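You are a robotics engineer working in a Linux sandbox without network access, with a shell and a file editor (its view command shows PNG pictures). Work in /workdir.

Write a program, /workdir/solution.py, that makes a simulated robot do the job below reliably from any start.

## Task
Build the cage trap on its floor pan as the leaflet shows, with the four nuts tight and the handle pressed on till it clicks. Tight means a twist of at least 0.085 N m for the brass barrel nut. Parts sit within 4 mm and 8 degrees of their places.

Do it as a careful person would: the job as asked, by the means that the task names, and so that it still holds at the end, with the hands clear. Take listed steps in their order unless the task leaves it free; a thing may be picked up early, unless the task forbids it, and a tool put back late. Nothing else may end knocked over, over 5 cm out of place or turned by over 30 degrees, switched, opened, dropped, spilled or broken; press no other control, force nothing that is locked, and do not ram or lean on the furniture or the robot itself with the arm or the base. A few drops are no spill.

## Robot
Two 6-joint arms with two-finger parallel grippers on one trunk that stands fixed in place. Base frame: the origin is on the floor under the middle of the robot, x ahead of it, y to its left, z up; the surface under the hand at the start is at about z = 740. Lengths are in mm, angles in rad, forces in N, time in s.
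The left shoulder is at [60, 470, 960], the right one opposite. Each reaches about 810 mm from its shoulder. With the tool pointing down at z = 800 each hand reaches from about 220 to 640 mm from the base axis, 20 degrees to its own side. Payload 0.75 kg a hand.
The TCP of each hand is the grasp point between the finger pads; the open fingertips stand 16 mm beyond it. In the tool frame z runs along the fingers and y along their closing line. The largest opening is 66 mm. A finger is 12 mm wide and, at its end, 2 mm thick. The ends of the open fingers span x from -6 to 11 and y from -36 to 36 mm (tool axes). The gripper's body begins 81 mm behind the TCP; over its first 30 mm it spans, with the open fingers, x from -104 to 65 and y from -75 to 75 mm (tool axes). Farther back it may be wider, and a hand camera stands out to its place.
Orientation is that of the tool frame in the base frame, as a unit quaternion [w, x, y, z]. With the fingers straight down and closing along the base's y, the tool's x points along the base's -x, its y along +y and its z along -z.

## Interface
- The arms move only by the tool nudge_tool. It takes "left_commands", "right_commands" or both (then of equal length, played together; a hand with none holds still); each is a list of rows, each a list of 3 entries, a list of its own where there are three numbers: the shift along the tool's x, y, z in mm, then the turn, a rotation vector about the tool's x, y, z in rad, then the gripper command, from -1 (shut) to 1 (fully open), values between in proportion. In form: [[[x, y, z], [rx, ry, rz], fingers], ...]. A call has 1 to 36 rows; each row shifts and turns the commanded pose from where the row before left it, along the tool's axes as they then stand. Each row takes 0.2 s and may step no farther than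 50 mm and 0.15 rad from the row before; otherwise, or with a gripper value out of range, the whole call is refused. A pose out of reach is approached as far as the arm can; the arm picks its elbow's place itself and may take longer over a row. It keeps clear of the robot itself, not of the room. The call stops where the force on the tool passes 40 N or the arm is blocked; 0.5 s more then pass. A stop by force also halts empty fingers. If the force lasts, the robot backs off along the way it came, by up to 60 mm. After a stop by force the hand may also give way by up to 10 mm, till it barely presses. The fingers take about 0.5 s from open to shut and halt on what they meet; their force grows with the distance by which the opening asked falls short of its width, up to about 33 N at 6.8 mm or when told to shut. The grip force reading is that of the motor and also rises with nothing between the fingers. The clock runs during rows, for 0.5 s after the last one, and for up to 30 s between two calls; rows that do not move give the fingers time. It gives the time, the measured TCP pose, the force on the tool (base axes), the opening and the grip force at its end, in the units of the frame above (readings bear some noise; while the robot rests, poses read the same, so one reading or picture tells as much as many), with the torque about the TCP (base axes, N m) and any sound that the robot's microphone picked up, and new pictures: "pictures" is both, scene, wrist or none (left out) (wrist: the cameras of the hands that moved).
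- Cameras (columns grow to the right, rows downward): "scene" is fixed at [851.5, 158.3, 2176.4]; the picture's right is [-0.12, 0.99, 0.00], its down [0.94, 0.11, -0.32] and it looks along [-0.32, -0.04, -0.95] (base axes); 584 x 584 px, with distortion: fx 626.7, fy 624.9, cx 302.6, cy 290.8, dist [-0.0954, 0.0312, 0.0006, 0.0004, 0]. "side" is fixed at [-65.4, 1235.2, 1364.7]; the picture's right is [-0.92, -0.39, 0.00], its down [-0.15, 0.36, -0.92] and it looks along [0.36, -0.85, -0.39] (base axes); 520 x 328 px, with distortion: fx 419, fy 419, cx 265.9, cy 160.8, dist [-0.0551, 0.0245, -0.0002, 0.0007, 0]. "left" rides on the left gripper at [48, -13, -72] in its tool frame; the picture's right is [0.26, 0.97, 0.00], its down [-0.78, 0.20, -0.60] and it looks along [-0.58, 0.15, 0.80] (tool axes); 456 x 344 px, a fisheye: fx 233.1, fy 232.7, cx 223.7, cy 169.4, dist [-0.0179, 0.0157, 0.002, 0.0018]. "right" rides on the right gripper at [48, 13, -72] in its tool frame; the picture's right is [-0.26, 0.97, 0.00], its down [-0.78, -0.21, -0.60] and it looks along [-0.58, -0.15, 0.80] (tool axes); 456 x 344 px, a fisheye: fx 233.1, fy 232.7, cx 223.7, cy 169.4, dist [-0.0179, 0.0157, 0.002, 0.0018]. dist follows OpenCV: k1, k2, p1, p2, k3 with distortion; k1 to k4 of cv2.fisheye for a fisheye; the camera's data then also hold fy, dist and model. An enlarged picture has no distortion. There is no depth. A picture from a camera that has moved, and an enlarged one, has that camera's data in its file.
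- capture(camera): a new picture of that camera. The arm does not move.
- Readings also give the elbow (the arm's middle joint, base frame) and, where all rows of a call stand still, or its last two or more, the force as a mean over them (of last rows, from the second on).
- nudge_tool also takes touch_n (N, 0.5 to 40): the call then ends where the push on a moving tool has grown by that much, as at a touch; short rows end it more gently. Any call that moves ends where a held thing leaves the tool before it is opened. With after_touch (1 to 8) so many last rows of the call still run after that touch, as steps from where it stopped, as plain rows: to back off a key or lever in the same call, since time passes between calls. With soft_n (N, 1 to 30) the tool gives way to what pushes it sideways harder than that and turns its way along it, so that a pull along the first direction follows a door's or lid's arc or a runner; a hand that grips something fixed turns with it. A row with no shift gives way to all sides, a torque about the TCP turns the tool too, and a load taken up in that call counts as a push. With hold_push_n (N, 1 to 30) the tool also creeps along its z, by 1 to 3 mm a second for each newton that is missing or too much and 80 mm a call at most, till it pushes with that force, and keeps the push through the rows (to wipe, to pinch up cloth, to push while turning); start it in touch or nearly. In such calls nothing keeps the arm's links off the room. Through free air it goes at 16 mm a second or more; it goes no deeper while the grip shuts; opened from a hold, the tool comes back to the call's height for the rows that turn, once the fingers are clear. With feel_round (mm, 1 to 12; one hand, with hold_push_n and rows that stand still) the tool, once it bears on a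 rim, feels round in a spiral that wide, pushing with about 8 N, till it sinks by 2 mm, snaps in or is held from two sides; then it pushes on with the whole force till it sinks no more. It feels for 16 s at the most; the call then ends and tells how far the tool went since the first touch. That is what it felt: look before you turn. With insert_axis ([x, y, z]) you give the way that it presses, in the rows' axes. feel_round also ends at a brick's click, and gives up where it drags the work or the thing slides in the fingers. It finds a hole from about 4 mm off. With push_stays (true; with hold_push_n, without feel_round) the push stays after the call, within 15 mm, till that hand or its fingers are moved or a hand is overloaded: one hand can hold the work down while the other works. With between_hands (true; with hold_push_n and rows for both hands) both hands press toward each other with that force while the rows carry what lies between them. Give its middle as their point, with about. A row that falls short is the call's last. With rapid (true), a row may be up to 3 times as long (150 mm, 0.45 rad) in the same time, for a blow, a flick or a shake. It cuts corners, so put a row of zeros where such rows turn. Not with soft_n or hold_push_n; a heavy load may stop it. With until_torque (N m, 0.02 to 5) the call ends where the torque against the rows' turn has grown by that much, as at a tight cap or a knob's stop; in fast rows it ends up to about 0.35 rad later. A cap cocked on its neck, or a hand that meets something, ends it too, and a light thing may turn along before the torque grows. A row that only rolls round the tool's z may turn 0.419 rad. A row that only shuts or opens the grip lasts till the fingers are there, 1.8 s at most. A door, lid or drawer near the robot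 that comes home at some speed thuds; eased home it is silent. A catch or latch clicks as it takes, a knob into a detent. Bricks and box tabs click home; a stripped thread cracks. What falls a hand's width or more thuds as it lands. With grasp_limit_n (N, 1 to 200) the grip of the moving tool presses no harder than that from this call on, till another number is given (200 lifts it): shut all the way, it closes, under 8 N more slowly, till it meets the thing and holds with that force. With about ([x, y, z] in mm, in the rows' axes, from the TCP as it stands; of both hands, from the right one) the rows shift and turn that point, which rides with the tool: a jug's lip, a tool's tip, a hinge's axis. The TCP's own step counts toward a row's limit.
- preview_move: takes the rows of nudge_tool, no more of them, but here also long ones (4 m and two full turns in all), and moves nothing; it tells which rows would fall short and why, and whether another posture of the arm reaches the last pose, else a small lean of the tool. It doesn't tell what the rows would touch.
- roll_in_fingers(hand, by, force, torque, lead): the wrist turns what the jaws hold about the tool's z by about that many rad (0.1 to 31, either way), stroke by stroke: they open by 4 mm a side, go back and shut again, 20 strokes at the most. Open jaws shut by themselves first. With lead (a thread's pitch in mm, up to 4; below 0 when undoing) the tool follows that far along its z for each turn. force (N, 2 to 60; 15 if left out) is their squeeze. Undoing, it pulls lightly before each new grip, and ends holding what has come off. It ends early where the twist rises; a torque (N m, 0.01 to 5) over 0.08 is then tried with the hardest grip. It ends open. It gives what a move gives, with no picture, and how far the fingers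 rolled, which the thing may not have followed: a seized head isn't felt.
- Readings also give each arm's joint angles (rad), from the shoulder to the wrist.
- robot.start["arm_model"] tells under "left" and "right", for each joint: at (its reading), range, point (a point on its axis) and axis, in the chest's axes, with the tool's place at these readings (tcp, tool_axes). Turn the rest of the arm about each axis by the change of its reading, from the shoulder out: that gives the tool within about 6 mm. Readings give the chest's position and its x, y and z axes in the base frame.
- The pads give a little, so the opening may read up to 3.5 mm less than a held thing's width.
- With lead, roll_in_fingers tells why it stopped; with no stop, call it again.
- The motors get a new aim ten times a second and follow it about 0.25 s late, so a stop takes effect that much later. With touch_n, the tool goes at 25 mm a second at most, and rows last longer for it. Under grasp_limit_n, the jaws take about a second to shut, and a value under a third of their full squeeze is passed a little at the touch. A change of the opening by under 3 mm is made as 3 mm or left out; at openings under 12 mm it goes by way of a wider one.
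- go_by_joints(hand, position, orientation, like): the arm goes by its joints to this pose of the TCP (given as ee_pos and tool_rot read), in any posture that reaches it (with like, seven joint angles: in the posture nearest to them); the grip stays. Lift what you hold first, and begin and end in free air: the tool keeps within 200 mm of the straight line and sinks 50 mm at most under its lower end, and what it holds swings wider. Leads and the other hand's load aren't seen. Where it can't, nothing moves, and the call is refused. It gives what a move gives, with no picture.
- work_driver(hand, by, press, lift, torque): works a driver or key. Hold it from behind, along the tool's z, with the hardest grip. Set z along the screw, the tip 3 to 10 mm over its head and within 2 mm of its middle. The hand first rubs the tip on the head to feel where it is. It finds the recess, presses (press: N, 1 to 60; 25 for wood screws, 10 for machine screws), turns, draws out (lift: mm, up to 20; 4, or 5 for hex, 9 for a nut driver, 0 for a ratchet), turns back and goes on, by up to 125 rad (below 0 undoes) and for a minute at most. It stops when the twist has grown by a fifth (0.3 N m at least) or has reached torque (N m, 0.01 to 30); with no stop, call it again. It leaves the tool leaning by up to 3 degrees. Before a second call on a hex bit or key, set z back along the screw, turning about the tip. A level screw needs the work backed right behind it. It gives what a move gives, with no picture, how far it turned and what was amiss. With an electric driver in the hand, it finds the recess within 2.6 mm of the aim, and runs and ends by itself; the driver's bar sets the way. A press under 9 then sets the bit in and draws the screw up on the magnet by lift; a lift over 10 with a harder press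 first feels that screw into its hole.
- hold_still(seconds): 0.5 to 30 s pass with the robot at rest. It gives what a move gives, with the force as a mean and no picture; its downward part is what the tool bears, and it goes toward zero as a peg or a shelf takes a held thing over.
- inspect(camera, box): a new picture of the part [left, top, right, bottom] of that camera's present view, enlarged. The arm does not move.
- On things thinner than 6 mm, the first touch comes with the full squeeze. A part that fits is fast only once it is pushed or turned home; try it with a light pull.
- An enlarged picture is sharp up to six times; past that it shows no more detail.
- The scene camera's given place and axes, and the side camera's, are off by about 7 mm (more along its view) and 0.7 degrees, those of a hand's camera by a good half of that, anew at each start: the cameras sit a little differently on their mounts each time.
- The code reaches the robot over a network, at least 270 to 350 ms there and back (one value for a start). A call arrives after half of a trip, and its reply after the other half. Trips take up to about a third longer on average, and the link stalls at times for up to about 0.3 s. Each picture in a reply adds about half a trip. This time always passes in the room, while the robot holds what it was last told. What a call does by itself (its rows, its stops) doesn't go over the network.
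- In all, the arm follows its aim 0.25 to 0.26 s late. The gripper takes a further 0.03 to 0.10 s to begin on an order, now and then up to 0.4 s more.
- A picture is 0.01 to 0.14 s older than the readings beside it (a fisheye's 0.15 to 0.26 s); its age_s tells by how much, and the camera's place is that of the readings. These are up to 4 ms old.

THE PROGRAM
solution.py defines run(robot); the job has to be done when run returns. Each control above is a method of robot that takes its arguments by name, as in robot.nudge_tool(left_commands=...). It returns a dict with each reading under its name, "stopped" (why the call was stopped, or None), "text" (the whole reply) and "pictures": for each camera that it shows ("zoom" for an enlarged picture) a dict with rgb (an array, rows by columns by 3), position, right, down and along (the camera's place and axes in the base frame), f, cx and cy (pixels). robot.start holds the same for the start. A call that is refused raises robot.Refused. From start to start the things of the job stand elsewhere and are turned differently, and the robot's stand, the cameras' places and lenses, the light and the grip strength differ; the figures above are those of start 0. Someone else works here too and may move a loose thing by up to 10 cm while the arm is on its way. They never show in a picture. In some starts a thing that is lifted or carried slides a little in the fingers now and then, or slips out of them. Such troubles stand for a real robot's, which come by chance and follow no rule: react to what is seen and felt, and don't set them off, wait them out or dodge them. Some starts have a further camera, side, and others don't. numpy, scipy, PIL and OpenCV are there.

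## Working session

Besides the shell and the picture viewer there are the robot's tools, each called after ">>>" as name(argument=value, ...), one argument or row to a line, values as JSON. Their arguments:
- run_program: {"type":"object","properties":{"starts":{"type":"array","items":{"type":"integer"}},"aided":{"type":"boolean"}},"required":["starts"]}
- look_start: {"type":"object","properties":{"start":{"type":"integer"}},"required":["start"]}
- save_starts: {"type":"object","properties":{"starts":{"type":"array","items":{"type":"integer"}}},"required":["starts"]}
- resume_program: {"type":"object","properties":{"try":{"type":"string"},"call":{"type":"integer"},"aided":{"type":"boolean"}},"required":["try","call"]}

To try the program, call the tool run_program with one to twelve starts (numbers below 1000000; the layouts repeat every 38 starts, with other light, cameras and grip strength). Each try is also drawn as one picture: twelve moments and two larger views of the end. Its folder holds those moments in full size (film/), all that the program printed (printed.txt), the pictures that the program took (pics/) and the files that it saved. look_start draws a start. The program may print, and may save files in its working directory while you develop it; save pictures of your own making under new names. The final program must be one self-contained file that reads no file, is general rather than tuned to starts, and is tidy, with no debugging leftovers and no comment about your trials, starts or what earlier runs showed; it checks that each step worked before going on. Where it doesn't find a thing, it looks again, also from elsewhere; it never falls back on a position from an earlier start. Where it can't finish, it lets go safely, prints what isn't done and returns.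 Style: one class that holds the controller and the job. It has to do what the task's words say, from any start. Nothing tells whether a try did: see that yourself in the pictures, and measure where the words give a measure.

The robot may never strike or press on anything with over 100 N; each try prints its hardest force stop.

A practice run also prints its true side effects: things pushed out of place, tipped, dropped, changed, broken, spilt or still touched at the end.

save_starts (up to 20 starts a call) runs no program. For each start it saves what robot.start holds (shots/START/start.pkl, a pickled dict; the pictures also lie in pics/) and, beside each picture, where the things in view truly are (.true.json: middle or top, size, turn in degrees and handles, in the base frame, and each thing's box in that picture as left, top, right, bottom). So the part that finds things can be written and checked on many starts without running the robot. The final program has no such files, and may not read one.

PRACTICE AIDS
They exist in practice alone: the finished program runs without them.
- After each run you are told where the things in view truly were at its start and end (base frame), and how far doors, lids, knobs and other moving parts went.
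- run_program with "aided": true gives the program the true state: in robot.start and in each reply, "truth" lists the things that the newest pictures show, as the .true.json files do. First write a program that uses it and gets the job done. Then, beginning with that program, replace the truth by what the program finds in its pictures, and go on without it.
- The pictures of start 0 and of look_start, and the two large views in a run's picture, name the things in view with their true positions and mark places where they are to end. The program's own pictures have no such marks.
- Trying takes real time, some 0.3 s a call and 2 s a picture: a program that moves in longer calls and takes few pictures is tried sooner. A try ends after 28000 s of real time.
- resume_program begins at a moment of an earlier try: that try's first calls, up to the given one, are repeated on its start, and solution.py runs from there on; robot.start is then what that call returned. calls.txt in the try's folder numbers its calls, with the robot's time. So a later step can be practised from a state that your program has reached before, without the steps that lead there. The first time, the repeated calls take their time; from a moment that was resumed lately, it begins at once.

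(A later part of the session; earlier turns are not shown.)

```bash
cd /workdir; cat src/a_head.py src/b_kit.py
```

```text
"""Builds the cage trap on its floor pan with two arms.

Lengths are in mm, angles in rad. Poses are 4 x 4 matrices in the kit frame: its origin is on the
board under the middle of the pan, z points up and -y toward the trap's door.

The cameras and arms are first calibrated against the jig (board, racks and pan). Each part is then
found by fitting its edge model to pictures, gripped, measured again in the fingers, lowered into
its place and checked there.
"""
import contextlib
import functools
import itertools
import time
from types import SimpleNamespace as Record

import cv2
import numpy as np
from numpy.linalg import inv, norm
from scipy.spatial.transform import Rotation

X, Y, Z = range(3)
SIDES = (-1, 1)
CORNERS = tuple(itertools.product(SIDES, SIDES))


# ---------------------------------------------------------------- poses

def shift(offset):
    """The translation by each offset."""
    pose = np.tile(np.eye(4), np.shape(offset)[:-1] + (1, 1))
    pose[..., :3, 3] = offset
    return pose


def rise(height):
    """The translation along z by each height."""
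    return shift(np.multiply.outer(height, [0, 0, 1]))


def turn(axis, angle):
    """The rotation about a coordinate axis by each angle."""
    pose = np.tile(np.eye(4), np.shape(angle) + (1, 1))
    a, b = (axis + 1) % 3, (axis + 2) % 3
    pose[..., a, a] = pose[..., b, b] = np.cos(angle)
    pose[..., b, a], pose[..., a, b] = np.sin(angle), -np.sin(angle)
    return pose


def motion(step, pivot=np.zeros(3)):
    """The rigid motion for each step: a shift and a rotation vector about the pivot."""
    pose = shift(step[..., :3] + pivot)
    pose[..., :3, :3] = Rotation.from_rotvec(step[..., 3:].reshape(-1, 3)).as_matrix().reshape(pose[..., :3, :3].shape)
    return pose @ shift(-pivot)


def between(start, end):
    """The shift and rotation vector that lead from one pose to another."""
    spin = Rotation.from_matrix(end[..., :3, :3] @ np.swapaxes(start[..., :3, :3], -1, -2))
    return np.concatenate([end[..., :3, 3] - start[..., :3, 3], spin.as_rotvec()], -1)


def is_near(pose, other, mm, rad):
    return bool((norm(between(pose, other).reshape(2, 3), axis=1) < [mm, rad]).all())


def apply(pose, points):
    """Points of a frame in the coordinates of its parent."""
    origin = pose[..., :3, 3] if np.ndim(points) == 1 else pose[..., None, :3, 3]
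    return points @ np.swapaxes(pose[..., :3, :3], -1, -2) + origin


def unit(vectors):
    return vectors / (norm(vectors, axis=-1, keepdims=True) + 1e-12)


def grid(*axes):
    return np.array(list(itertools.product(*axes)), float)


def ranked(costs):
    """The indices of the finite costs, from the lowest up."""
    order = np.argsort(costs, axis=None)[:np.isfinite(costs).sum()]
    return list(zip(*np.unravel_index(order, costs.shape)))


def spread(mm, rad, frame=np.eye(4)):
    """The covariance of a step with these standard deviations along and about a frame's axes."""
    root = np.kron(np.eye(2), frame[:3, :3]) * np.r_[np.ones(3) * mm, np.ones(3) * rad]
    return root @ root.T


# ---------------------------------------------------------------- solids

def solid(x, y, z, axis=None, edges="all"):
    """A box, or the cylinder along an axis that fills it. An extent is (low, high) or a half width.

    edges tells what pictures show of it: "all", "sides" (a cylinder without its rims) or "none".
    """
    low, high = np.array([sorted(span) if np.ndim(span) else (-span, span) for span in (x, y, z)], float).T
    order = [X, Y, Z] if axis is None else [(axis + 1) % 3, (axis + 2) % 3, axis]
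    pose = shift((low + high) / 2)
    pose[:3, :3] = np.eye(3)[:, order]
    return Record(pose=pose, half=((high - low) / 2)[order], round=axis is not None, edges=edges)


def varied(record, **changes):
    return Record(**{**vars(record), **changes})


def placed(pose, records):
    return [varied(each, pose=pose @ each.pose) for each in records]


def grown(solids, margin):
    return [varied(each, half=each.half + margin) for each in solids]


def at(x, y, *solids):
    return placed(shift([x, y, 0]), solids)


def packed(solids):
    """The poses, half sizes and roundness of solids as arrays."""
    return tuple(np.array([getattr(each, key) for each in solids]) for key in ("pose", "half", "round"))


def distance(solids, points, limit=30.0):
    """The signed distance from each point to the nearest solid, up to a limit."""
    result = np.full(len(points), limit)
    poses, halves, rounds = packed(solids)
    centres, reaches = poses[:, :3, 3], np.einsum("nij,nj->ni", abs(poses[:, :3, :3]), halves) + limit
    points = np.ascontiguousarray(points.T)
    for k in np.flatnonzero(((centres + reaches > points.min(1)) & (centres - reaches < points.max(1))).all(1)):
        near = np.flatnonzero((abs(points[1:] - centres[k, 1:, None]) < reaches[k, 1:, None]).all(0))
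        local = abs(poses[k, :3, :3].T @ (points[:, near] - centres[k, :, None]))
        if rounds[k]:
            gaps = np.array([np.hypot(local[X], local[Y]), local[Z]]) - halves[k, 1:, None]
        else:
            gaps = local - halves[k, :, None]
        result[near] = np.minimum(result[near], norm(np.maximum(gaps, 0), axis=0) + np.minimum(gaps.max(0), 0))
    return result


def hidden(solids, points, eye):
    """Whether a solid lies between each point and the eye."""
    poses, halves, rounds = packed(solids)
    centres = poses[:, :3, 3] - eye
    ray, k = np.nonzero((centres ** 2).sum(1) - (unit(points - eye) @ centres.T) ** 2 < (halves ** 2).sum(1))
    start = np.einsum("ni,nij->nj", -centres, poses[:, :3, :3])[k]
    way = np.einsum("ni,nij->nj", points[ray] - eye, poses[k, :3, :3]) + 1e-9
    half, is_round = halves[k] - 0.15, rounds[k, None] & [True, True, False]
    square = (way[:, :2] ** 2).sum(1, keepdims=True)
    closest = -(start * way)[:, :2].sum(1, keepdims=True) / square
    chord = (half[:, :1] ** 2 - ((start + closest * way)[:, :2] ** 2).sum(1, keepdims=True)) / square
    middle = np.where(is_round, closest, -start / way)
    reach = np.where(is_round, np.sign(chord) * np.sqrt(abs(chord)), half / abs(way))
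    crossed = np.maximum((middle - reach).max(1), 0) < np.minimum((middle + reach).min(1), 1)
    return np.bincount(ray[crossed], minlength=len(points)) > 0


def circle(radius, z):
    """Points about 0.7 mm apart on a level circle, and its tangents there."""
    angle = np.linspace(0, 2 * np.pi, int(9 * radius), endpoint=False)
    cos, sin = np.cos(angle), np.sin(angle)
    return np.c_[radius * cos, radius * sin, 0 * angle + z], np.c_[-sin, cos, 0 * angle]


def edge_samples(solids, holes):
    """Rows of point, tangent and radius; a radius marks an axis whose contour depends on the view."""
    rows = []
    for x, y, z, radius in holes:
        points, tangents = circle(radius, z)
        rows.append(np.c_[points + [x, y, 0], tangents, np.zeros(len(points))])
    for each in solids:
        creases = []
        if each.round and each.edges != "none":
            axis = apply(each.pose, grid([0], [0], np.arange(0.5 - each.half[Z], each.half[Z])))
            rows += [np.c_[axis, np.tile([*each.pose[:3, Z], side * each.half[X]], (len(axis), 1))] for side in SIDES]
        if each.round and each.edges == "all":
            creases = [(*circle(each.half[X], side * each.half[Z]), np.eye(3)[Z]) for side in SIDES]
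        elif each.edges == "all":
            for axis in (X, Y, Z):
                points = grid(*[np.arange(0.5 - h, h) if k == axis else (-h, h) for k, h in enumerate(each.half)])
                creases.append((points, np.tile(np.eye(3)[axis], (len(points), 1)), np.eye(3)[axis - 1]))
        for points, tangents, across in creases:
            # An edge shows where one or three of the four quarters around it are filled.
            quarters = [points + 0.2 * (a * across + b * np.cross(tangents, across)) for a, b in CORNERS]
            real = sum(distance(solids, apply(each.pose, quarter), 1.0) < 0 for quarter in quarters) % 2 == 1
            rows.append(np.c_[apply(each.pose, points), tangents @ each.pose[:3, :3].T, np.zeros(len(points))][real])
    return np.concatenate(rows)


def skin(solids, spacing):
    """Points that cover the surfaces of solids."""
    patches = []
    for each in solids:
        points = grid(*[np.linspace(-1, 1, 2 + each.round + int(2 * h / spacing)) for h in each.half])
        points = points[abs(points).max(1) == 1]
        if each.round:
            points[:, :2] = unit(points[:, :2]) * abs(points[:, :2]).max(1, keepdims=True)
        patches.append(apply(each.pose, points * each.half))
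    return np.concatenate(patches)


def shape(solids, holes=(), painted=None, **facts):
    """A body's model; so many of its solids are painted in its colour.

    The facts of a part are its name, colour and mass (kg), its grasps, the orientations in which it rests,
    its likes (the poses in which it is the same), the squeeze that it bears (N), its twins (those in which it looks much the same),
    whether it is round, whether it goes into grooves, and by how much it may lean and be short of its seat when it is let go.
    """
    points, paint = skin(solids, 6), skin(solids[:painted], 4)
    low, high = points.min(0), points.max(0)
    return varied(Record(solids=solids, edges=edge_samples(solids, holes), skin=points,
                         paint=0.8 * paint[::1 + len(paint) // 80] + 0.2 * paint.mean(0),
                         corners=grid(*zip(low, high)), middle=(low + high) / 2,
                         squeeze=200, distinct=0.2, twins=np.eye(4)[None], round=False, mirrors=False, slotted=False, snaps=False, lean=0.0, drops=(0,)), **facts)
# ---------------------------------------------------------------- the kit

TABLE = -18.0
BOARD = ((-199.7, 119.7), (-439.7, 439.7))
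FIELD, CELL = ((-260, 150), (-490, 490)), 2  # where parts are sought, and on how fine a grid
DRAW = 46.0  # how far the board may be drawn toward the robot
BOARD_COLOUR = np.array([118.0, 94.0, 75.0])
RODS = ((52, 110), (52, -110), (-52, 110), (-52, -110))
PEGS = tuple((-85, -200 - 62 * k) for k in range(4))  # on which the posts stand ready
ROD_TOP, PEG_TOP = 122.0, 21.5
SPIKES = np.array([(*rod, z) for rod in RODS for z in np.arange(ROD_TOP, 0, -12)])  # rods slip between sample points
NUT_SEAT, THREAD = 111.0, 4.8  # the height of a tight nut, and how far above that the thread takes it
PITCH, TIGHT, SNAP = 0.8, 0.13, 3.0
PINCH = np.array([3.0, 0.0, 11.0])  # the middle of the pads' contact, in the tool frame
IN_PADS = np.array([1, 0, 1, 0, 1, 0])  # the components of a step that slide a part between the pads
UPRIGHT = np.eye(4)[None]
SEATED = (3.3, 0.12)  # how far off and askew a part may sit
TRAP = solid(66, 123, (0, 111))
BEYOND = [solid(span, 900, (TABLE - 2, TABLE)) for span in ((-900, -241), (140, 900))]  # the floor and the leaflet

# The ranges of red over green, green over blue and green, in a picture balanced on the board.
YELLOW = ((0.95, 1.5), (1.6, 99), (45, 999))
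RED = ((1.52, 99), (0.3, 99), (8, 999))
BLUE = ((0, 0.95), (0, 0.8), (20, 999))
GREEN = ((0, 0.9), (0.9, 1.7), (20, 999))
GREY = ((0.85, 1.1), (0.85, 1.1), (80, 999))
BLACK = ((0.75, 1.13), (0.8, 1.2), (2, 125))


def ground(points):
    """The height of the board or the table under each point."""
    low, high = np.transpose(BOARD)
    return np.where(((points[..., :2] > low) & (points[..., :2] < high)).all(-1), 0, TABLE)


def cells(points):
    """The index of each point in the grid over the field."""
    return tuple(((points[..., k].clip(low, high - CELL) - low) / CELL).round().astype(int) for k, (low, high) in enumerate(FIELD))


def is_upright(pose):
    return abs(pose[Z, Z]) > 0.998


def spun(poses, count, span=2 * np.pi):
    """Each pose in so many headings, evenly spread over a span."""
    return (turn(Z, np.arange(count) * span / count)[:, None] @ poses).reshape(-1, 4, 4)


def rack(x, y, half_length, yaw):
    """A wooden rack with a slot for one panel."""
    rails = [solid(half_length + 9, (2.2 * side, 9 * side), (0, 16)) for side in SIDES]
    ends = [solid(((half_length + 1) * side, (half_length + 9) * side), 2.2, (0, 16)) for side in SIDES]
    return placed(shift([x, y, 0]) @ turn(Z, yaw), rails + ends)


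def jig():
    """Everything that stays put: the board, the racks and the pan between its cleats."""
    solids = [solid(*BOARD, (TABLE, 0)), solid(65.7, 124.7, (0, 3)),
              solid(42, (47, 57), (3, 17)), *at(0, 82, solid(22, 22, (3, 8.5), Z)),
              *rack(20, 300, 102, np.pi / 2), *rack(85, 300, 102, np.pi / 2),
              *rack(-105, 385, 44, 0), *rack(-105, 315, 38, 0), *rack(-105, 245, 44, 0)]
    for side in SIDES:
        solids += at(73 * side, 0, solid(5.8, 39.8, (0, 7.9))) + at(0, 132 * side, solid(24.8, 5.8, (0, 7.9)))
        solids += at(52 * side, 0, solid(1.4, 102, (3, 7))) + at(0, 110 * side, solid(44, 1.4, (3, 7)))
        solids += at(24 * side, 20, solid(2, 2, (3, 13.5), Z))
        solids += at(45, -300 + 66 * side, solid(60, 5, (0, 12), edges="none"))
    for rod, peg in zip(RODS, PEGS):
        solids += at(*rod, solid(2.5, 2.5, (3, ROD_TOP - 1), Z, "sides")) + at(*peg, solid(2, 2, (0, PEG_TOP), Z, "none"))
    holds = grasps(18, [(-153, 385, 11), (-147, 315, 11), (-153, 245, 11)], (0, 180), 60)
    holds += grasps(18, [(20, 406, 11)], (90, -90), 60) + grasps(4, [(*peg, 12) for peg in PEGS], (90, -90), 45)
    return shape(solids + at(-145, 122.5, solid(36, 36, (0, 8), edges="none")), [(0, 82, 8.5, 18)], grasps=holds)


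def grasps(width, points, headings, lean, cost=0.0, frame=np.eye(4), depth=0.0, least=0):
    """The ways to pinch at each point: closing across a heading, and leaning along it by up to so many degrees."""
    tilts = [tilt for tilt in np.arange(-180, 180, 7.5) if least <= abs(tilt) <= lean]
    return [Record(width=width, cost=cost, room=0, steep=0, approach=None, pose=shift(point) @ frame @ turn(Z, np.radians(heading))
                   @ turn(Y, np.radians(180 - tilt)) @ rise(depth) @ shift(-PINCH))
            for point in points for heading in headings for tilt in tilts]


def approach(hold):
    """A grasp as the hand comes to it: maybe askew till the pads square the part, and with less than the usual room."""
    return hold.approach or hold


def mesh_panel(name, half_length, height, colour, drops):
    frame = [solid(half_length, 1.5, (z, z + 3), X, "sides") for z in (0, height - 3)]
    frame += [solid((half_length * side, (half_length - 3) * side), 1.5, (0, height), Z, "sides") for side in SIDES]
    along = (half_length - 14) * np.sin(np.linspace(-1.4, 1.4, 7 if half_length > 60 else 3))
    return shape(frame + [solid(half_length - 4, 0.6, (4, height - 4), edges="none")], name=name, colour=colour,
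                 mass=4e-6 * half_length * height, likes=spun(UPRIGHT, 2), slotted=True, drops=drops,
                 grasps=grasps(3, grid(along, [0], [height - 16]), (0, 180), 90)
                 + grasps(3, grid(along, [0], [height - 8]), (0, 180), 90, 0.8),
                 rests=spun(turn(X, [0, np.pi / 2]), 24, np.pi))


def post():
    lips = [solid((7, 13), (2.1 * side, 7 * side), (0, 105)) for side in SIDES]
    holds = [hold for z, least in ((90, 0), (50, 37)) for hold in
             grasps(20, [(0, -3, z)], (0, 180), 120, least=least) + grasps(20, [(3, 0, z)], (90, -90), 120, least=least)
             + grasps(24, [(1.5, -1.5, z)], (45, -135), 90, 1.5, depth=4, least=least)]
    return shape([solid(7, 7, (0, 105))] + lips + placed(turn(Z, -np.pi / 2), lips), [(0, 0, 0, 3.2), (0, 0, 105, 3.2)],
                 name="corner post", colour=GREY, mirrors=True, mass=0.05, likes=UPRIGHT, drops=(0, 10), grasps=holds,
                 twins=shift([3, -3, 0]) @ spun(UPRIGHT, 4) @ shift([-3, 3, 0]),
                 rests=spun(np.r_[UPRIGHT, turn(Y, np.pi / 2) @ turn(Z, np.radians([0, 45, 90, 180, 270]))], 36))


def roof():
    solids = [solid(46, (104, 120), (0, 3)), solid(46, (-106, -94), (0, 3)), solid(12, (-94, 104), (0, 3)),
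              solid(7.8, (0, 40), (3, 20)), *at(0, 20, solid(4, 4, (20, 31.5), Z)),
              *at(0, -52, solid(2, 2, (3, 21.5), Z))]
    for side in SIDES:
        solids += [solid((46 * side, 63 * side), 120, (0, 3)), solid((2.5 * side, 6.3 * side), (-93, -87), (3, 11)),
                   solid((13 * side, 45 * side), (-93, 103), (0.5, 1.5), edges="none")]
    return shape(solids, [(x, y, z, 3.5) for x, y in RODS for z in (0, 3)],
                 name="roof", colour=GREY, mass=0.1, likes=UPRIGHT, rests=spun(UPRIGHT, 120),
                 grasps=grasps(16, grid([0], (7, 33), [13]), (90, -90), 53) + grasps(40, [(0, 20, 13)], (0, 180), 75))


def treadle():
    return shape([solid(34, 42.5, (0, 2)), solid(16, (39.5, 42.5), (2, 24))],
                 [(24 * side, 27.5, 2, 3.1) for side in SIDES], name="treadle", colour=YELLOW, mass=0.02,
                 likes=UPRIGHT, lean=0.07, drops=(0, 3, 6), rests=spun(UPRIGHT, 48),
                 grasps=grasps(3, grid((-7, 0), [41], [12.5]), (0, 180), 53)
                 + grasps(3, grid((-10, 0, 10), [41], [18]), (0, 180), 68, 0.5)
                 + grasps(32, grid([0], [41], (12.5, 18)), (90, -90), 68, 1.0))


def shutter():
    return shape([solid(44, 1.5, (0, 100)), solid(20, 1.5, (100, 135))], name="shutter", colour=RED, mass=0.03,
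                 likes=spun(UPRIGHT, 2), slotted=True, drops=(0, 8), rests=spun(turn(X, [0, np.pi / 2]), 48),
                 grasps=grasps(3, [(0, 0, 126), (-11, 0, 122), (11, 0, 122), (-28, 0, 80), (28, 0, 80)], (0, 180), 90))


def cup():
    return shape([solid(17, 17, (0, 26), Z)], [(0, 0, 26, 15.5)], name="bait cup", colour=RED, mass=0.01, squeeze=12,
                 likes=spun(UPRIGHT, 24), twins=np.array([np.eye(4), rise(26) @ turn(Y, np.pi)]), round=True, lean=0.2,
                 grasps=grasps(34, [(0, 0, 19)], range(0, 360, 30), 60)
                 + grasps(34, [(0, 0, 23)], range(0, 360, 15), 83, 0.5, least=30),
                 rests=np.r_[UPRIGHT, spun(turn(Y, [0.35, 0.7, 1.1, np.pi / 2]), 16)])


def nut():
    return shape([solid(7, 7, (0.8, 15.2), Z), solid(6.4, 6.4, (0, 16), Z)], [(0, 0, 0, 3.05), (0, 0, 16, 3.05)],
                 name="nut", colour=YELLOW, mass=0.015, round=True, distinct=0.14,
                 likes=spun(np.array([np.eye(4), rise(16) @ turn(Y, np.pi)]), 24),
                 grasps=grasps(14, [(0, 0, 10)], range(0, 360, 30), 53) + grasps(14, [(0, 0, 8)], (0, 180), 180, 0.3, depth=-2.5),
                 rests=np.r_[UPRIGHT, spun(turn(Y, [np.pi / 2]), 12, np.pi)])


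def lever():
    return shape([solid(6.9, 6.9, (0, 15.7), Z), solid(1.2, (-50, -7), (1.6, 4), Y, "sides"),
                  solid(1.2, (-53.2, -50.8), (4, 15), Z)], [(0, 0, 0, 2.6), (0, 0, 15.7, 2.6)],
                 name="lever", colour=BLUE, mass=0.01, likes=UPRIGHT, painted=1, distinct=0.14, twins=spun(UPRIGHT, 10),
                 grasps=grasps(14, [(0, 0, 10)], (60, 90, 120, 240, 270, 300), 75)
                 + grasps(14, [(0, 0, 11)], (0, 30, 150, 180, 210, 330), 135, 0.3, depth=-2.5)
                 + grasps(3, [(0, -52, 10)], range(0, 360, 20), 60, 4) + grasps(3, [(0, -52, 11)], (0, 180), 135, 4, least=67),
                 rests=spun(np.r_[turn(Y, [0, np.pi / 2, -np.pi / 2]), turn(X, [-0.45, 0.35])], 36))


def handle():
    """A bar with rounded edges on a round socket."""
    core, radius, bar = np.array([(-4.7, 4.7), (-35.6, 35.6), (18.6, 25.8)]), 4, []
    for axis in (X, Y, Z):
        bar.append(solid(*(core + np.outer(np.eye(3)[axis], SIDES) * (radius + 0.1)), edges="none"))
        spans = [[ends] if k == axis else np.add.outer(ends, [-radius, radius]) for k, ends in enumerate(core)]
        bar += [solid(*extents, axis, "sides") for extents in itertools.product(*spans)]
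    return shape(bar + [solid(8.7, 8.7, (0, 14.6), Z)], name="handle", colour=BLACK, mass=0.02, likes=spun(UPRIGHT, 2),
                 grasps=grasps(18, [(0, 0, 22)], (90, -90), 90) + grasps(18, grid([0], (-28, 28), [22]), (90, -90), 90, 2)
                 + grasps(17, [(0, 0, 6)], (0, 180), 180, 1, least=90)
                 + grasps(15, grid([0], (-28, 28), [22.5]), (90, -90), 180, frame=turn(Y, np.pi / 2)), drops=(SNAP,), snaps=True,
                 rests=np.r_[spun(UPRIGHT, 18, np.pi), spun(turn(X, [-0.3, 0, 0.3]) @ turn(Y, np.pi / 2), 36)])


def site(x, y, z, entry=0.0, quarters=0):
    """A part's place, turned by so many quarters; going down, the part enters it this far above."""
    return Record(pose=shift([x, y, z]) @ turn(Z, quarters * np.pi / 2), entry=entry, aloft=False, drop=0, cost=0)


def leaflet():
    """The steps in their order: a part's shape, the places that the jig has for it, and its seats in the trap."""
    return [
        (treadle(), [site(-145, 122.5, 8, 8)], [site(0, -7.5, 3, 11)]),
        (cup(), [None], [site(0, 82, 3, 5.5)]),
        (mesh_panel("bait guard", 38, 62, GREY, (0,)), [site(-105, 315, 0, 16)], [site(0, 52, 3, 14)]),
        (post(), [site(*peg, 0, PEG_TOP) for peg in PEGS],
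         [site(x, y, 3, ROD_TOP - 3, quarters) for (x, y), quarters in zip(RODS, (-1, 2, 0, 1))]),
        (mesh_panel("long panel", 102, 100, GREEN, (0, 8, 16, 25, 35)), [site(x, 300, 0, 16, 1) for x in (20, 85)],
         [site(x, 0, 7, 101, 1) for x in (52, -52)]),
        (mesh_panel("end panel", 44, 100, GREEN, (0, 8, 16)), [site(-105, 385, 0, 16)], [site(0, 110, 7, 101)]),
        (roof(), [site(45, -300, 12)], [site(0, 0, 108, ROD_TOP - 108)]),
        (nut(), [None] * 4, [site(x, y, NUT_SEAT + THREAD, ROD_TOP - NUT_SEAT - THREAD) for x, y in RODS]),
        (handle(), [None], [site(0, 20, 128, 12)]),
        (lever(), [None], [site(0, -52, 111, 18.5)]),
        (shutter(), [site(-105, 245, 0, 16)], [site(0, -110, 7, 120)]),
    ]


# ---------------------------------------------------------------- the robot

LINKS = ((Z, (0, 0, 0)), (Y, (0, 0, 0)), (Y, (59.55, 0, 300)), (Z, (0, 0, 300)), (Y, (0, 0, 0)), (Z, (0, 0, 199.7)))
JOINT_LOW = np.array([-2.2, -1.6, 0.40, -2.6, 0.25, -2.98])
JOINT_HIGH = np.array([2.2, 1.21, 2.75, 2.6, 2.13, 2.98])
STEADY = 0.6  # with its elbow straighter than this, an arm wanders up and down
MASSES = ((1, 0.9, (42, 0, 210)), (2, 0.35, (0, 0, 120)), (3, 0.45, (0, 0, -45)), (5, 0.9, (-8, 0, -115)))  # link, kg
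SAG = np.array([0, 2.3, 1.9, 10, 7, 10]) * 1e-3  # rad that a joint yields for each N m
STICTION = np.array([2.5, 5.5, 5.2, 1.8, 2.4, 2]) * 1e-3  # rad by which a moving joint trails its command
STICTION_GAIN = np.array([0, 1.1, 0, 0, 0, 0]) * 1e-3  # and what each N m adds to that
LEAST_STEP = np.array([3, 3, 5, 7, 7, 20]) * 1e-4  # rad; a joint that is to move less is not pushed fully
# An arm misses its aim by the tool's wander, and by each joint's unforeseen sag and friction.
MISS_SIZE = np.r_[[1.1] * 3, np.array([4, 4, 4, 0.6, 1, 1, 1.5, 2, 1, 0.8, 2.5, 1.5, 1, 1, 1]) * 1e-3]
MISS_MEMORY = np.repeat([0.82, 0.97, 0.99], 6)  # the share of each that lasts from row to row
WIDE = 66.0
BACK, HOVER = 50.0, 15.0  # how far a hand stands off before a grip, and a part above its entry
LEAN = 0.22  # the most that a hand may lean away from a grasp so as to reach it
PLAYS = {20: 0.0, 12: 0.4, 7: 2.0}  # how much wider than a part the jaws may come to it, and how awkward that is
DARING = (0, 1.5, 3)  # how much of the room round the fingers a grasp may do without, if need be
MATCH = 0.41  # the share of its edges that has to show for a body to count as seen
JITTER = spread(0.12, 0.0006)  # what the readings leave open of a camera's pose
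SHOVE = spread([7, 7, 0], [0, 0, 0.2])  # what a knock does to a resting part


def chain(joints):
    """The frame after each joint, from the shoulder; the last one is the tool's."""
    frames = [np.eye(4)]
    for k, (axis, offset) in enumerate(LINKS):
        frames.append(frames[-1] @ shift(offset) @ turn(axis, joints[..., k]))
    return np.stack(frames[1:], -3)


def hinges(frames):
    """A point on each joint's axis, and that axis."""
    return frames[..., :3, 3], np.stack([frames[..., k, :3, axis] for k, (axis, _) in enumerate(LINKS)], -2)


def jacobian(frames):
    """The tool's step for a radian of each joint, one in each row."""
    pivots, axes = hinges(frames)
    return np.concatenate([np.cross(axes, pivots[..., -1:, :] - pivots), axes], -1)


def unchain(tools):
    """The joint angles for tool poses in the shoulder's frame; out of reach the arm is stretched."""
    (ahead, _, up), forearm, hand = LINKS[2][1], LINKS[3][1][Z], LINKS[5][1][Z]
    upper, bend = np.hypot(ahead, up), np.arctan2(ahead, up)
    x, y, z = np.moveaxis(apply(tools, np.array([0, 0, -hand])), -1, 0)
    elbow = np.arccos(np.clip((x * x + y * y + z * z - upper ** 2 - forearm ** 2) / (2 * upper * forearm), -1, 1))
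    waist = np.arctan2(y, x)
    lean = np.arctan2(np.hypot(x, y), z) - np.arctan2(forearm * np.sin(elbow), upper + forearm * np.cos(elbow))
    wrist = turn(Y, -lean - elbow) @ turn(Z, -waist) @ tools
    return np.stack([waist, lean - bend, elbow + bend, np.arctan2(wrist[..., 1, 2], wrist[..., 0, 2]),
                     np.arccos(np.clip(wrist[..., 2, 2], -1, 1)), np.arctan2(wrist[..., 2, 1], -wrist[..., 2, 0])], -1)


def shortfall(tools):
    """By how much the wrist is out of reach for tool poses in the shoulder's frame."""
    wrists = apply(tools, -np.array(LINKS[5][1]))
    far = norm(wrists, axis=-1)
    return far - 605.8 * np.cos(np.maximum(np.arccos(wrists[..., Z] / far) - 1.37, 0.14))


def leaned(tools, most, point):
    """Tool poses in the shoulder's frame, turned about one of their points by up to this angle till they are in reach."""
    lack = shortfall(tools)
    if not most or lack.max() < 0:
        return tools
    pivots = apply(tools, point)
    step = np.concatenate([0 * pivots, most * unit(np.cross(tools[..., :3, Z], pivots))], -1)
    gain = np.maximum(lack - shortfall(motion(step, pivots) @ tools), 1e-6)
    return motion(step * np.clip(lack / gain, 0, 1)[..., None], pivots) @ tools


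def backed(tools, mm, steep):
    """Tool poses drawn back along the fingers, and upward so many times as much."""
    return shift(mm * unit(np.multiply.outer(steep, [0, 0, 1]) - tools[..., :3, Z])) @ tools


def gravity_torque(joints, load):
    """The torque (N m) that the arm's weight and a load (kg) put on each joint."""
    frames = chain(joints)
    pivots, axes = hinges(frames)
    torque = np.zeros(joints.shape)
    for link, mass, centre in MASSES + ((5, load, PINCH),):
        levers = apply(frames[..., link, :, :], np.array(centre))[..., None, :] - pivots
        torque[..., :link + 1] += (np.cross(levers, [0, 0, -9.81e-3 * mass]) * axes).sum(-1)[..., :link + 1]
    return torque


def finger_section(z):
    """A finger's span in x, and in y from its tip's inner face, at this z of the tool."""
    stations = ((-80, -24, 22, 8, 30), (-55, -28, 28, 8, 30), (-35, -21, 20, 5.5, 26), (16, -2.5, 8.5, 0, 2))
    heights, *spans = np.transpose(stations)
    return np.reshape([np.interp(z, heights, span) for span in spans], (2, 2))


def finger_solids(opening):
    """Boxes that enclose both fingers."""
    solids = []
    for back, front in itertools.pairwise((-80, -55, -48, -41, -34, -27, -20, -13, -6, 1, 9, 16.5)):
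        both = np.c_[finger_section(back), finger_section(front)]
        x, y = np.c_[both.min(1), both.max(1)]
        solids += [solid(x, side * (y + opening / 2), (back, front)) for side in SIDES]
    return solids


def finger_skin():
    """Points on the shut finger at +y, closer together toward its tip."""
    slices = [(z, solid(*finger_section(z), (z, z))) for z in (16, 12, 7, 1, -6, -14, -23, -33, -44, -56, -70)]
    return np.concatenate([np.unique(skin([section], 4 + (16 - z) / 7), axis=0) for z, section in slices])


def palm_skin(side):
    """Points on the hand's body, so close together at its front that no rod fits between them."""
    fine, coarse = (skin(PALM + LENS[side], spacing) for spacing in (10, 16))
    return np.r_[fine[fine[:, Z] > -80], coarse[coarse[:, Z] < -80]]


THROAT = grid([3], np.linspace(-0.5, 0.5, 9), range(-30, -70, -6))  # the space between jaws that are 1 mm open
BITE = grid((1, 5), np.linspace(-0.48, 0.48, 25), [13]).reshape(2, -1, 3)  # and two lines between their tips
PALM = [solid((-23, 21), 76, (-110, -79)), solid((-39, 28), 30, (-138, -88)), solid((-70, -39), 16, (-140, -112)),
        solid((-114, -65), 27, (-147, -99))]
LENS = {side: [solid((20, 64), (4 * side, -28 * side), (-94, -66))] for side in SIDES}
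LIMBS = ((1, solid((-30, 85), 45, (0, 330))), (2, solid(25, 40, (0, 180))), (3, solid(24, 48, (-120, 22))),
         (4, solid((-25, 42), 36, (0, 62))))
STAND = [solid((-400, 175), 610, (760, 836)), solid((-260, -140), 60, (836, 1800), Z)]  # in the robot's base frame
STAND += [solid((-30, 150), (380 * side, 560 * side), (836, 985), Z) for side in SIDES]
ROOM = [solid((-245, 700), 900, (TABLE - 40, TABLE)), solid((160, 500), 380, (TABLE, 60)),
        solid((180, 500), 380, (60, 150)), solid((205, 500), 380, (150, 320)), solid((20, 320), (-760, -470), (TABLE, 35))]
```

```bash
cd /workdir; cat src/c_motion.py
```

```text
class TrapBuilder:
    """The controller and the job. A step that fails raises RuntimeError and is then tried again."""

    def __init__(self, robot):
        self.robot = robot
        self.random = np.random.default_rng(0)
        self.jig = Record(shape=jig(), pose=np.eye(4))
        self.parts, self.seats = [], []
        for form, homes, seats in leaflet():
            self.parts += [varied(home or site(0, 0, 0), shape=form, pose=home and home.pose, home=home, haunts=[]) for home in homes]
            self.seats += [varied(seat, shape=form, part=None, done=False, moves=0, failures=0, just_failed=False) for seat in seats]
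        self.scenery, self.clicked, self.searches = [], False, 0
        self.board_start = np.eye(4)
        self.whim = 0.0  # how much chance has a say in the choice of a grasp
        self.daring = DARING[0]
        self.finger, self.limbs = finger_skin(), [(link, skin([limb], 30)) for link, limb in LIMBS[1:]]
        *self.arms, self.scene = self.cameras = [self.new_camera(name) for name in ("left", "right", "scene")]
        self.note(robot.start)

    def new_camera(self, name):
        """A camera as the robot reports it. An arm and the camera on its hand share one record."""
        start = self.robot.start
        picture = start["pictures"][name]
        camera = Record(name=name, moves=name in ("left", "right"), lens=picture, joints=None, sightings=[],
                        nominal_base=self.picture_pose(picture), nominal_mount=np.eye(4), error=np.zeros(18),
                        doubt=np.r_[[15] * 3, [0.02] * 3, [1e-6] * 12], balance=np.ones(3))
        if camera.moves:
            camera.side = 1 if name == "left" else -1
            camera.command = self.joint_reading(camera, start)
            tool = self.shoulder(camera) @ chain(camera.command)[-1]
            camera.nominal_mount, camera.nominal_base = inv(tool) @ camera.nominal_base, self.shoulder(camera)
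            camera.doubt = np.r_[[10] * 3, [0.007] * 3, 0.015, 0.012, 0.015, 0.05, 0.04, 0.05, [4] * 3, [0.006] * 3]
            camera.jaws, camera.miss, camera.miss_doubt = WIDE, 0 * MISS_SIZE, np.diag(MISS_SIZE ** 2)
            camera.palm = palm_skin(camera.side)
            camera.held = camera.grip = camera.width = camera.skew = None
        camera.base, camera.mount, camera.zero = camera.nominal_base, camera.nominal_mount, np.zeros(6)
        camera.covariance = np.diag(camera.doubt ** 2)
        return camera

    # ------------------------------------------------------------ readings

    @staticmethod
    def picture_pose(picture):
        pose = shift(picture["position"])
        pose[:3, :3] = Rotation.from_matrix([picture[key] for key in ("right", "down", "along")]).as_matrix().T
        return pose

    def joint_reading(self, arm, reply):
        """An arm's joint angles, fused with its tool's pose since both are rounded."""
        tool = shift(reply[arm.name + "_ee_pos"])
        tool[:3, :3] = Rotation.from_quat(np.roll(reply[arm.name + "_tool_rot"], -1)).as_matrix()
        joints = np.delete(reply[arm.name + "_joint angles"], 2) * [-arm.side, 1, 1, -arm.side, 1, -arm.side]
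        frames = self.shoulder(arm) @ chain(joints)
        scale = np.repeat([100, 1], 3)
        slopes, miss = jacobian(frames) / scale, between(frames[-1], tool) / scale
        return joints + np.linalg.solve(slopes @ slopes.T + np.eye(6), slopes @ miss)

    def note(self, reply):
        self.reply, self.read_at = reply, time.process_time()
        self.clicked |= any(sound in str(reply.get("heard")) for sound in ("snap", "click"))
        for arm in self.arms:
            arm.joints, arm.opening = self.joint_reading(arm, reply), reply[arm.name + "_opening"]
            if arm.held:
                arm.held.pose = self.tool(arm) @ arm.grip

    @staticmethod
    def shoulder(arm):
        """The shoulder in the robot's base frame."""
        return shift([60, 470 * arm.side, 960])

    def other(self, arm):
        return self.arms[arm is self.arms[0]]

    @staticmethod
    def frames(arm, joints=None):
        return arm.base @ chain((arm.joints if joints is None else joints) + arm.zero)

    def tool(self, arm, joints=None):
        return self.frames(arm, joints)[..., -1, :, :]

    @staticmethod
    def solve(arm, tools, lean=LEAN):
        """The joint readings that put the tool at these poses, leaning it if they are too far."""
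        point = arm.grip[:3, 3] if arm.held and arm.held.shape.lean else PINCH
        return unchain(leaned(inv(arm.base) @ tools, lean, point)) - arm.zero

    @staticmethod
    def leeway(joints):
        """How far each posture is from the joints' limits and from the hand meeting its own forearm."""
        fold = 2.2 - 0.47 * np.clip(1.5 * np.cos(joints[..., 5] - np.pi) - 0.2, 0, 1) - joints[..., 4]
        return np.minimum(np.minimum(joints - JOINT_LOW, JOINT_HIGH - joints).min(-1), fold)

    # ------------------------------------------------------------ collisions

    def arm_solids(self, arm, joints=None, opening=None, lens=True):
        frames = self.frames(arm, joints)
        hand = PALM + LENS[arm.side] * lens + finger_solids(arm.opening if opening is None else opening)
        return placed(frames[-1], hand) + [placed(frames[link], [limb])[0] for link, limb in LIMBS]

    def kit_solids(self, *without):
        bodies = [body for body in [self.jig] + self.parts
                  if body.pose is not None and not any(body is each for each in without)]
        return [each for body in bodies for each in placed(body.pose, body.shape.solids)]

    def obstacles(self, arm, *without):
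        return self.kit_solids(arm.held, *without) + self.scenery + self.arm_solids(self.other(arm))

    def hand_points(self, arm, opening):
        """Points on the hand for each opening, and the gap that each point has to keep: least at the fingertips."""
        points = np.concatenate([self.finger * [1, -1, 1], self.finger, arm.palm])
        travel = np.repeat([[0, -0.5, 0], [0, 0.5, 0], [0, 0, 0]], [len(self.finger), len(self.finger), len(arm.palm)], 0)
        return points + np.multiply.outer(opening, travel), 0.8 + 0.055 * (16 - points[:, Z])

    def clearance(self, arm, postures, solids, opening, limit=12.0, loaded=False):
        """The room that the arm has in each posture, with or without what it holds. A lack counts least at the fingertips."""
        frames = self.frames(arm, np.atleast_2d(postures))
        groups = [(5, *self.hand_points(arm, opening))] + [(link, points, 15) for link, points in self.limbs]
        groups += [(5, apply(arm.grip, arm.held.shape.skin), 1)] if loaded and arm.held else []
        points = np.concatenate([apply(frames[:, link], local) for link, local, _ in groups], 1)
        gaps = np.concatenate([np.broadcast_to(gap, local.shape[-2]) for _, local, gap in groups])
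        room = distance(solids, points.reshape(-1, 3), limit + 15).reshape(len(frames), -1) - gaps
        spikes = distance(PALM + LENS[arm.side], apply(inv(frames[:, -1]), SPIKES).reshape(-1, 3), limit + 15) - 8
        spikes = np.minimum(spikes, 2 * spikes).reshape(len(frames), -1)
        return np.c_[room, room * (1 + gaps / 10), spikes].min(1)

    def sweep(self, arm, start, end, step):
        """Postures on the straight way in joint space, about a step (mm at the hand) apart."""
        count = int(2 + abs(end - start) @ [600, 500, 400, 150, 250, 120] / step)
        return np.linspace(start, end, count)

    def course(self, arm, postures, goal, jaws):
        """How far each posture's tool is from the start and from the goal, and the jaws there: they change halfway."""
        away = norm(self.tool(arm, postures)[:, None, :3, 3] - self.tool(arm, np.array([arm.joints, goal]))[:, :3, 3], axis=2)
        return away, np.where(away[:, 0] < away[:, 1], arm.jaws, arm.jaws if arm.held else jaws)

    def route(self, arm, goal, jaws=WIDE, margin=14.0, attempts=120):
        """Postures that lead round all obstacles to the goal, or None."""
        solids, ends = self.obstacles(arm), np.array([arm.joints, goal])

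        def room_at(postures):
            opening = arm.opening if arm.held else self.course(arm, postures, goal, jaws)[1]
            return self.clearance(arm, postures, solids, opening, margin + 1, True)

        end_room = room_at(ends) - 1

        def is_free(start, end):
            postures = self.sweep(arm, start, end, 4)
            needed = np.minimum((end_room + 0.12 * self.course(arm, postures, goal, jaws)[0]).min(1), margin)
            if self.leeway(postures).min() < min(self.leeway(ends).min(), 0) - 0.02:
                return False
            for stride in (22, 4):
                if ((room := room_at(postures[::stride])) < needed[::stride]).any():
                    return False
            narrow = room.repeat(4)[:len(postures)] < 6
            return not (narrow.any() and (room_at(postures[narrow]) < needed[narrow]).any())

        if is_free(*ends):
            return [goal]
        trees = [[[ends[0]]], [[ends[1]]]]
        for attempt in range(attempts):
            side, scale = attempt % 2, attempt // 2
            branch = trees[side][self.random.integers(len(trees[side])) * (scale > 5)]
            offset = self.random.normal(0, 5 * (scale % 20), 3) + [-12 * (scale % 5), 0, 45 + 40 * (scale % 5)]
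            via = self.solve(arm, shift(offset) @ self.tool(arm, branch[-1])) + self.random.normal(0, 0.015 * (scale % 20), 6)
            via = np.clip(via, JOINT_LOW + 0.05, JOINT_HIGH - [0.05, 0.05, 0.05, 0.05, 0.4 * (scale % 2), 0.05])
            if is_free(branch[-1], via):
                trees[side].append(branch + [via])
                for partner in sorted(trees[1 - side], key=lambda other: len(other) + norm(other[-1] - via))[:5]:
                    if is_free(via, partner[-1]):
                        return (branch + [via] + partner[::-1])[::1 - 2 * side][1:]
        return None

    # ------------------------------------------------------------ motion

    def synchronise(self, arm, joints):
        """Gives the arm an absolute command, from which rows can be reckoned anew."""
        joints = joints.clip(JOINT_LOW - 0.03, JOINT_HIGH + 0.03)
        pose = self.shoulder(arm) @ chain(joints)[-1]
        orientation = np.roll(Rotation.from_matrix(pose[:3, :3]).as_quat(), 1)
        with contextlib.suppress(self.robot.Refused):
            self.note(self.robot.go_by_joints(hand=arm.name, position=pose[:3, 3].tolist(), orientation=orientation.tolist(),
                                              like=list(self.reply[arm.name + "_joint angles"])))
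            arm.command = joints

    def at_ease(self, arm):
        """The command that keeps the arm where it is, without pushing."""
        return arm.joints - SAG * self.burden(arm, arm.joints)

    @staticmethod
    def burden(arm, postures):
        return gravity_torque(postures, arm.held.shape.mass if arm.held else 0)

    def send(self, arm, commands, jaws=None, **options):
        """Plays one row for each joint command, with the jaws' opening for each row or for all."""
        tools = chain(np.vstack([arm.command, commands]))[:, -1]
        steps = between(np.eye(4), inv(tools[:-1]) @ tools[1:]).round(7)
        jaws = np.broadcast_to(arm.jaws if jaws is None else jaws, len(steps))
        rows = [[step[:3].tolist(), step[3:].tolist(), float(2 * gap / WIDE - 1)] for step, gap in zip(steps, jaws)]
        if (norm(steps.reshape(-1, 2, 3), axis=2) > [49, 0.148]).any():
            options["rapid"] = True
        for first in range(0, len(rows), 36):
            self.note(self.robot.nudge_tool(**{arm.name + "_commands": rows[first:first + 36]}, **options))
            last = min(first + 36, len(rows)) - 1
            arm.command, arm.jaws = commands[last], jaws[last]
            if self.reply["stopped"]:
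                reason, arm.command = self.reply["stopped"], arm.joints
                self.synchronise(arm, self.at_ease(arm))
                raise RuntimeError(f"the {arm.name} arm was stopped: {reason}")

    def follow(self, arm, postures, jaws=None, touching=False, rest=False, **options):
        """Moves through the postures, one a row, and stands still wherever the jaws are to change.

        The commands make up for sag, for friction and for the miss, which each free move tells more about.
        """
        torque = self.burden(arm, postures)
        heading = np.clip(np.diff(postures, axis=0, prepend=[arm.joints]) / LEAST_STEP, -1, 1)
        friction = STICTION + STICTION_GAIN * abs(torque)
        effects = np.concatenate([inv(jacobian(chain(postures.clip(JOINT_LOW, JOINT_HIGH)))),
                                  [np.eye(6)] * len(postures), heading[:, None] * np.eye(6)], 1)
        memory = MISS_MEMORY ** np.arange(1, len(postures) + 1)[:, None]
        commands = postures - SAG * torque + heading * friction - np.einsum("nk,nkj->nj", memory * arm.miss, effects)
        arm.miss = memory[-1] * arm.miss
        arm.miss_doubt = np.outer(memory[-1], memory[-1]) * arm.miss_doubt + np.diag((1 - memory[-1] ** 2) * MISS_SIZE ** 2)

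        jaws = np.broadcast_to(arm.jaws if jaws is None else jaws, len(postures))
        pauses = np.flatnonzero(np.r_[np.diff(jaws, prepend=arm.jaws), rest])
        self.send(arm, np.insert(commands, pauses, np.vstack([arm.command, commands])[pauses], 0),
                  np.insert(jaws, pauses, jaws.take(pauses, mode="clip")), **options)
        if not touching:
            self.expect(arm, postures[-1], 16)
            effect, noise = effects[-1], 0.0007 + (1 - abs(heading[-1])) * friction[-1]
            gain = arm.miss_doubt @ effect @ inv(effect.T @ arm.miss_doubt @ effect + np.diag(noise ** 2))
            arm.miss += gain @ (arm.joints - postures[-1])
            arm.miss_doubt -= gain @ effect.T @ arm.miss_doubt

    def expect(self, arm, posture, mm):
        if not is_near(self.tool(arm), self.tool(arm, posture), mm, 0.1):
            raise RuntimeError(f"the {arm.name} hand is held up")

    def paced(self, arm, postures, mm, rad):
        """A dense path resampled to rows of at most this shift and turn, easing in and out."""
        tools = self.tool(arm, postures)
        steps = between(tools[:-1], tools[1:])
        rows = np.max([norm(steps[:, :3], axis=1) / mm, norm(steps[:, 3:], axis=1) / rad,
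                       abs(np.diff(postures, axis=0)).max(1) / (2 * rad)], 0)
        clock = np.r_[0, np.cumsum(rows + 1e-6)]
        count = np.arange(np.ceil(clock[-1] + 1.2) if clock[-1] > 0.3 else 1)
        ticks = np.cumsum(np.minimum(np.minimum(0.6 + count, 0.4 + 0.4 * count[::-1]), 1))
        return np.stack([np.interp(ticks / ticks[-1] * clock[-1], clock, column) for column in postures.T], 1)

    def travel(self, arm, goal, jaws=WIDE, margin=14.0):
        """Moves through free air to a posture and comes to rest; the other arm makes way if need be."""
        other, stops = self.other(arm), self.route(arm, goal, jaws, margin)
        if stops is None and not other.held and (way := self.route(other, self.lookout(other))):
            self.traverse(other, way)
            stops = self.route(arm, goal, jaws, margin)
        if stops is None:
            raise RuntimeError(f"the {arm.name} arm has no free way")
        self.traverse(arm, stops, jaws)

    def traverse(self, arm, stops, jaws=WIDE):
        way = np.concatenate([self.sweep(arm, a, b, 10) for a, b in itertools.pairwise([arm.joints] + stops)])
        rows = self.paced(arm, way, *((32, 0.16) if arm.held else (45, 0.25)))
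        self.follow(arm, rows, self.course(arm, rows, stops[-1], jaws)[1], rest=True)

    def lookout(self, arm):
        """The posture beside the board from which an idle arm's camera overlooks it."""
        return self.solve(arm, shift([-160, 530 * arm.side, 260]) @ turn(Z, -1.5 * arm.side) @ turn(Y, np.pi))

    def park(self, arm):
        if abs(arm.joints - self.lookout(arm)).max() > 0.1:
            self.travel(arm, self.lookout(arm))

    def line(self, arm, goal):
        """The postures on the tool's straight way to a pose."""
        start = self.tool(arm)
        postures = self.solve(arm, motion(np.linspace(0, 1, 20)[:, None] * between(start, goal), start[:3, 3]) @ start)
        if self.leeway(postures).min() < -0.07 or abs(np.diff(postures, axis=0)).max() > 0.5:
            raise RuntimeError(f"the {arm.name} arm does not reach")
        return postures

    def glide(self, arm, goal, pace=15.0, **options):
        """Moves the tool straight to a pose, by this many mm a row."""
        self.follow(arm, self.paced(arm, self.line(arm, goal), pace, 0.1), **options)

    def settle(self, arm, goal, tolerance, points=PINCH[None]):
        """Corrects the tool's pose till these of its points are within a tolerance (x, y, z), or it meets something."""
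        for most in (12, 9, 8, 7, 7):
            self.expect(arm, self.solve(arm, goal), most)
            misses = apply(self.tool(arm), points) - apply(goal, points)
            if self.reply[arm.name + "_ft_force"] @ unit(misses.mean(0)) > 9:
                self.send(arm, self.at_ease(arm)[None])
                return
            if norm(misses / tolerance, axis=1).max() < 1:
                return
            self.follow(arm, self.solve(arm, goal)[None])

    def shut(self, arm, width, squeeze):
        """Shuts the fingers and checks that they have met something of this width."""
        self.send(arm, arm.command[None], 0, grasp_limit_n=squeeze)
        if not max(width - 5, 0.9) < arm.opening < width + 4:
            met = arm.opening
            self.loosen(arm, max(width, met) + 10)
            self.back_off(arm)
            raise RuntimeError(f"the {arm.name} hand shut to {met} mm instead of {width} mm")

    def loosen(self, arm, opening):
        """Stops pushing, then opens the fingers."""
        commands, arm.held = np.array([self.at_ease(arm)] * 2), None
        self.send(arm, commands, [arm.jaws, opening])

    def back_off(self, arm):
        """Draws the open hand back along its fingers, or upward if there is no room behind it."""
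        goals = backed(self.tool(arm), BACK, [0, 1, 4])
        room = self.clearance(arm, self.solve(arm, goals), self.obstacles(arm), arm.opening, 1)
        self.glide(arm, goals[room.clip(max=-2).argmax()], rest=True)
```

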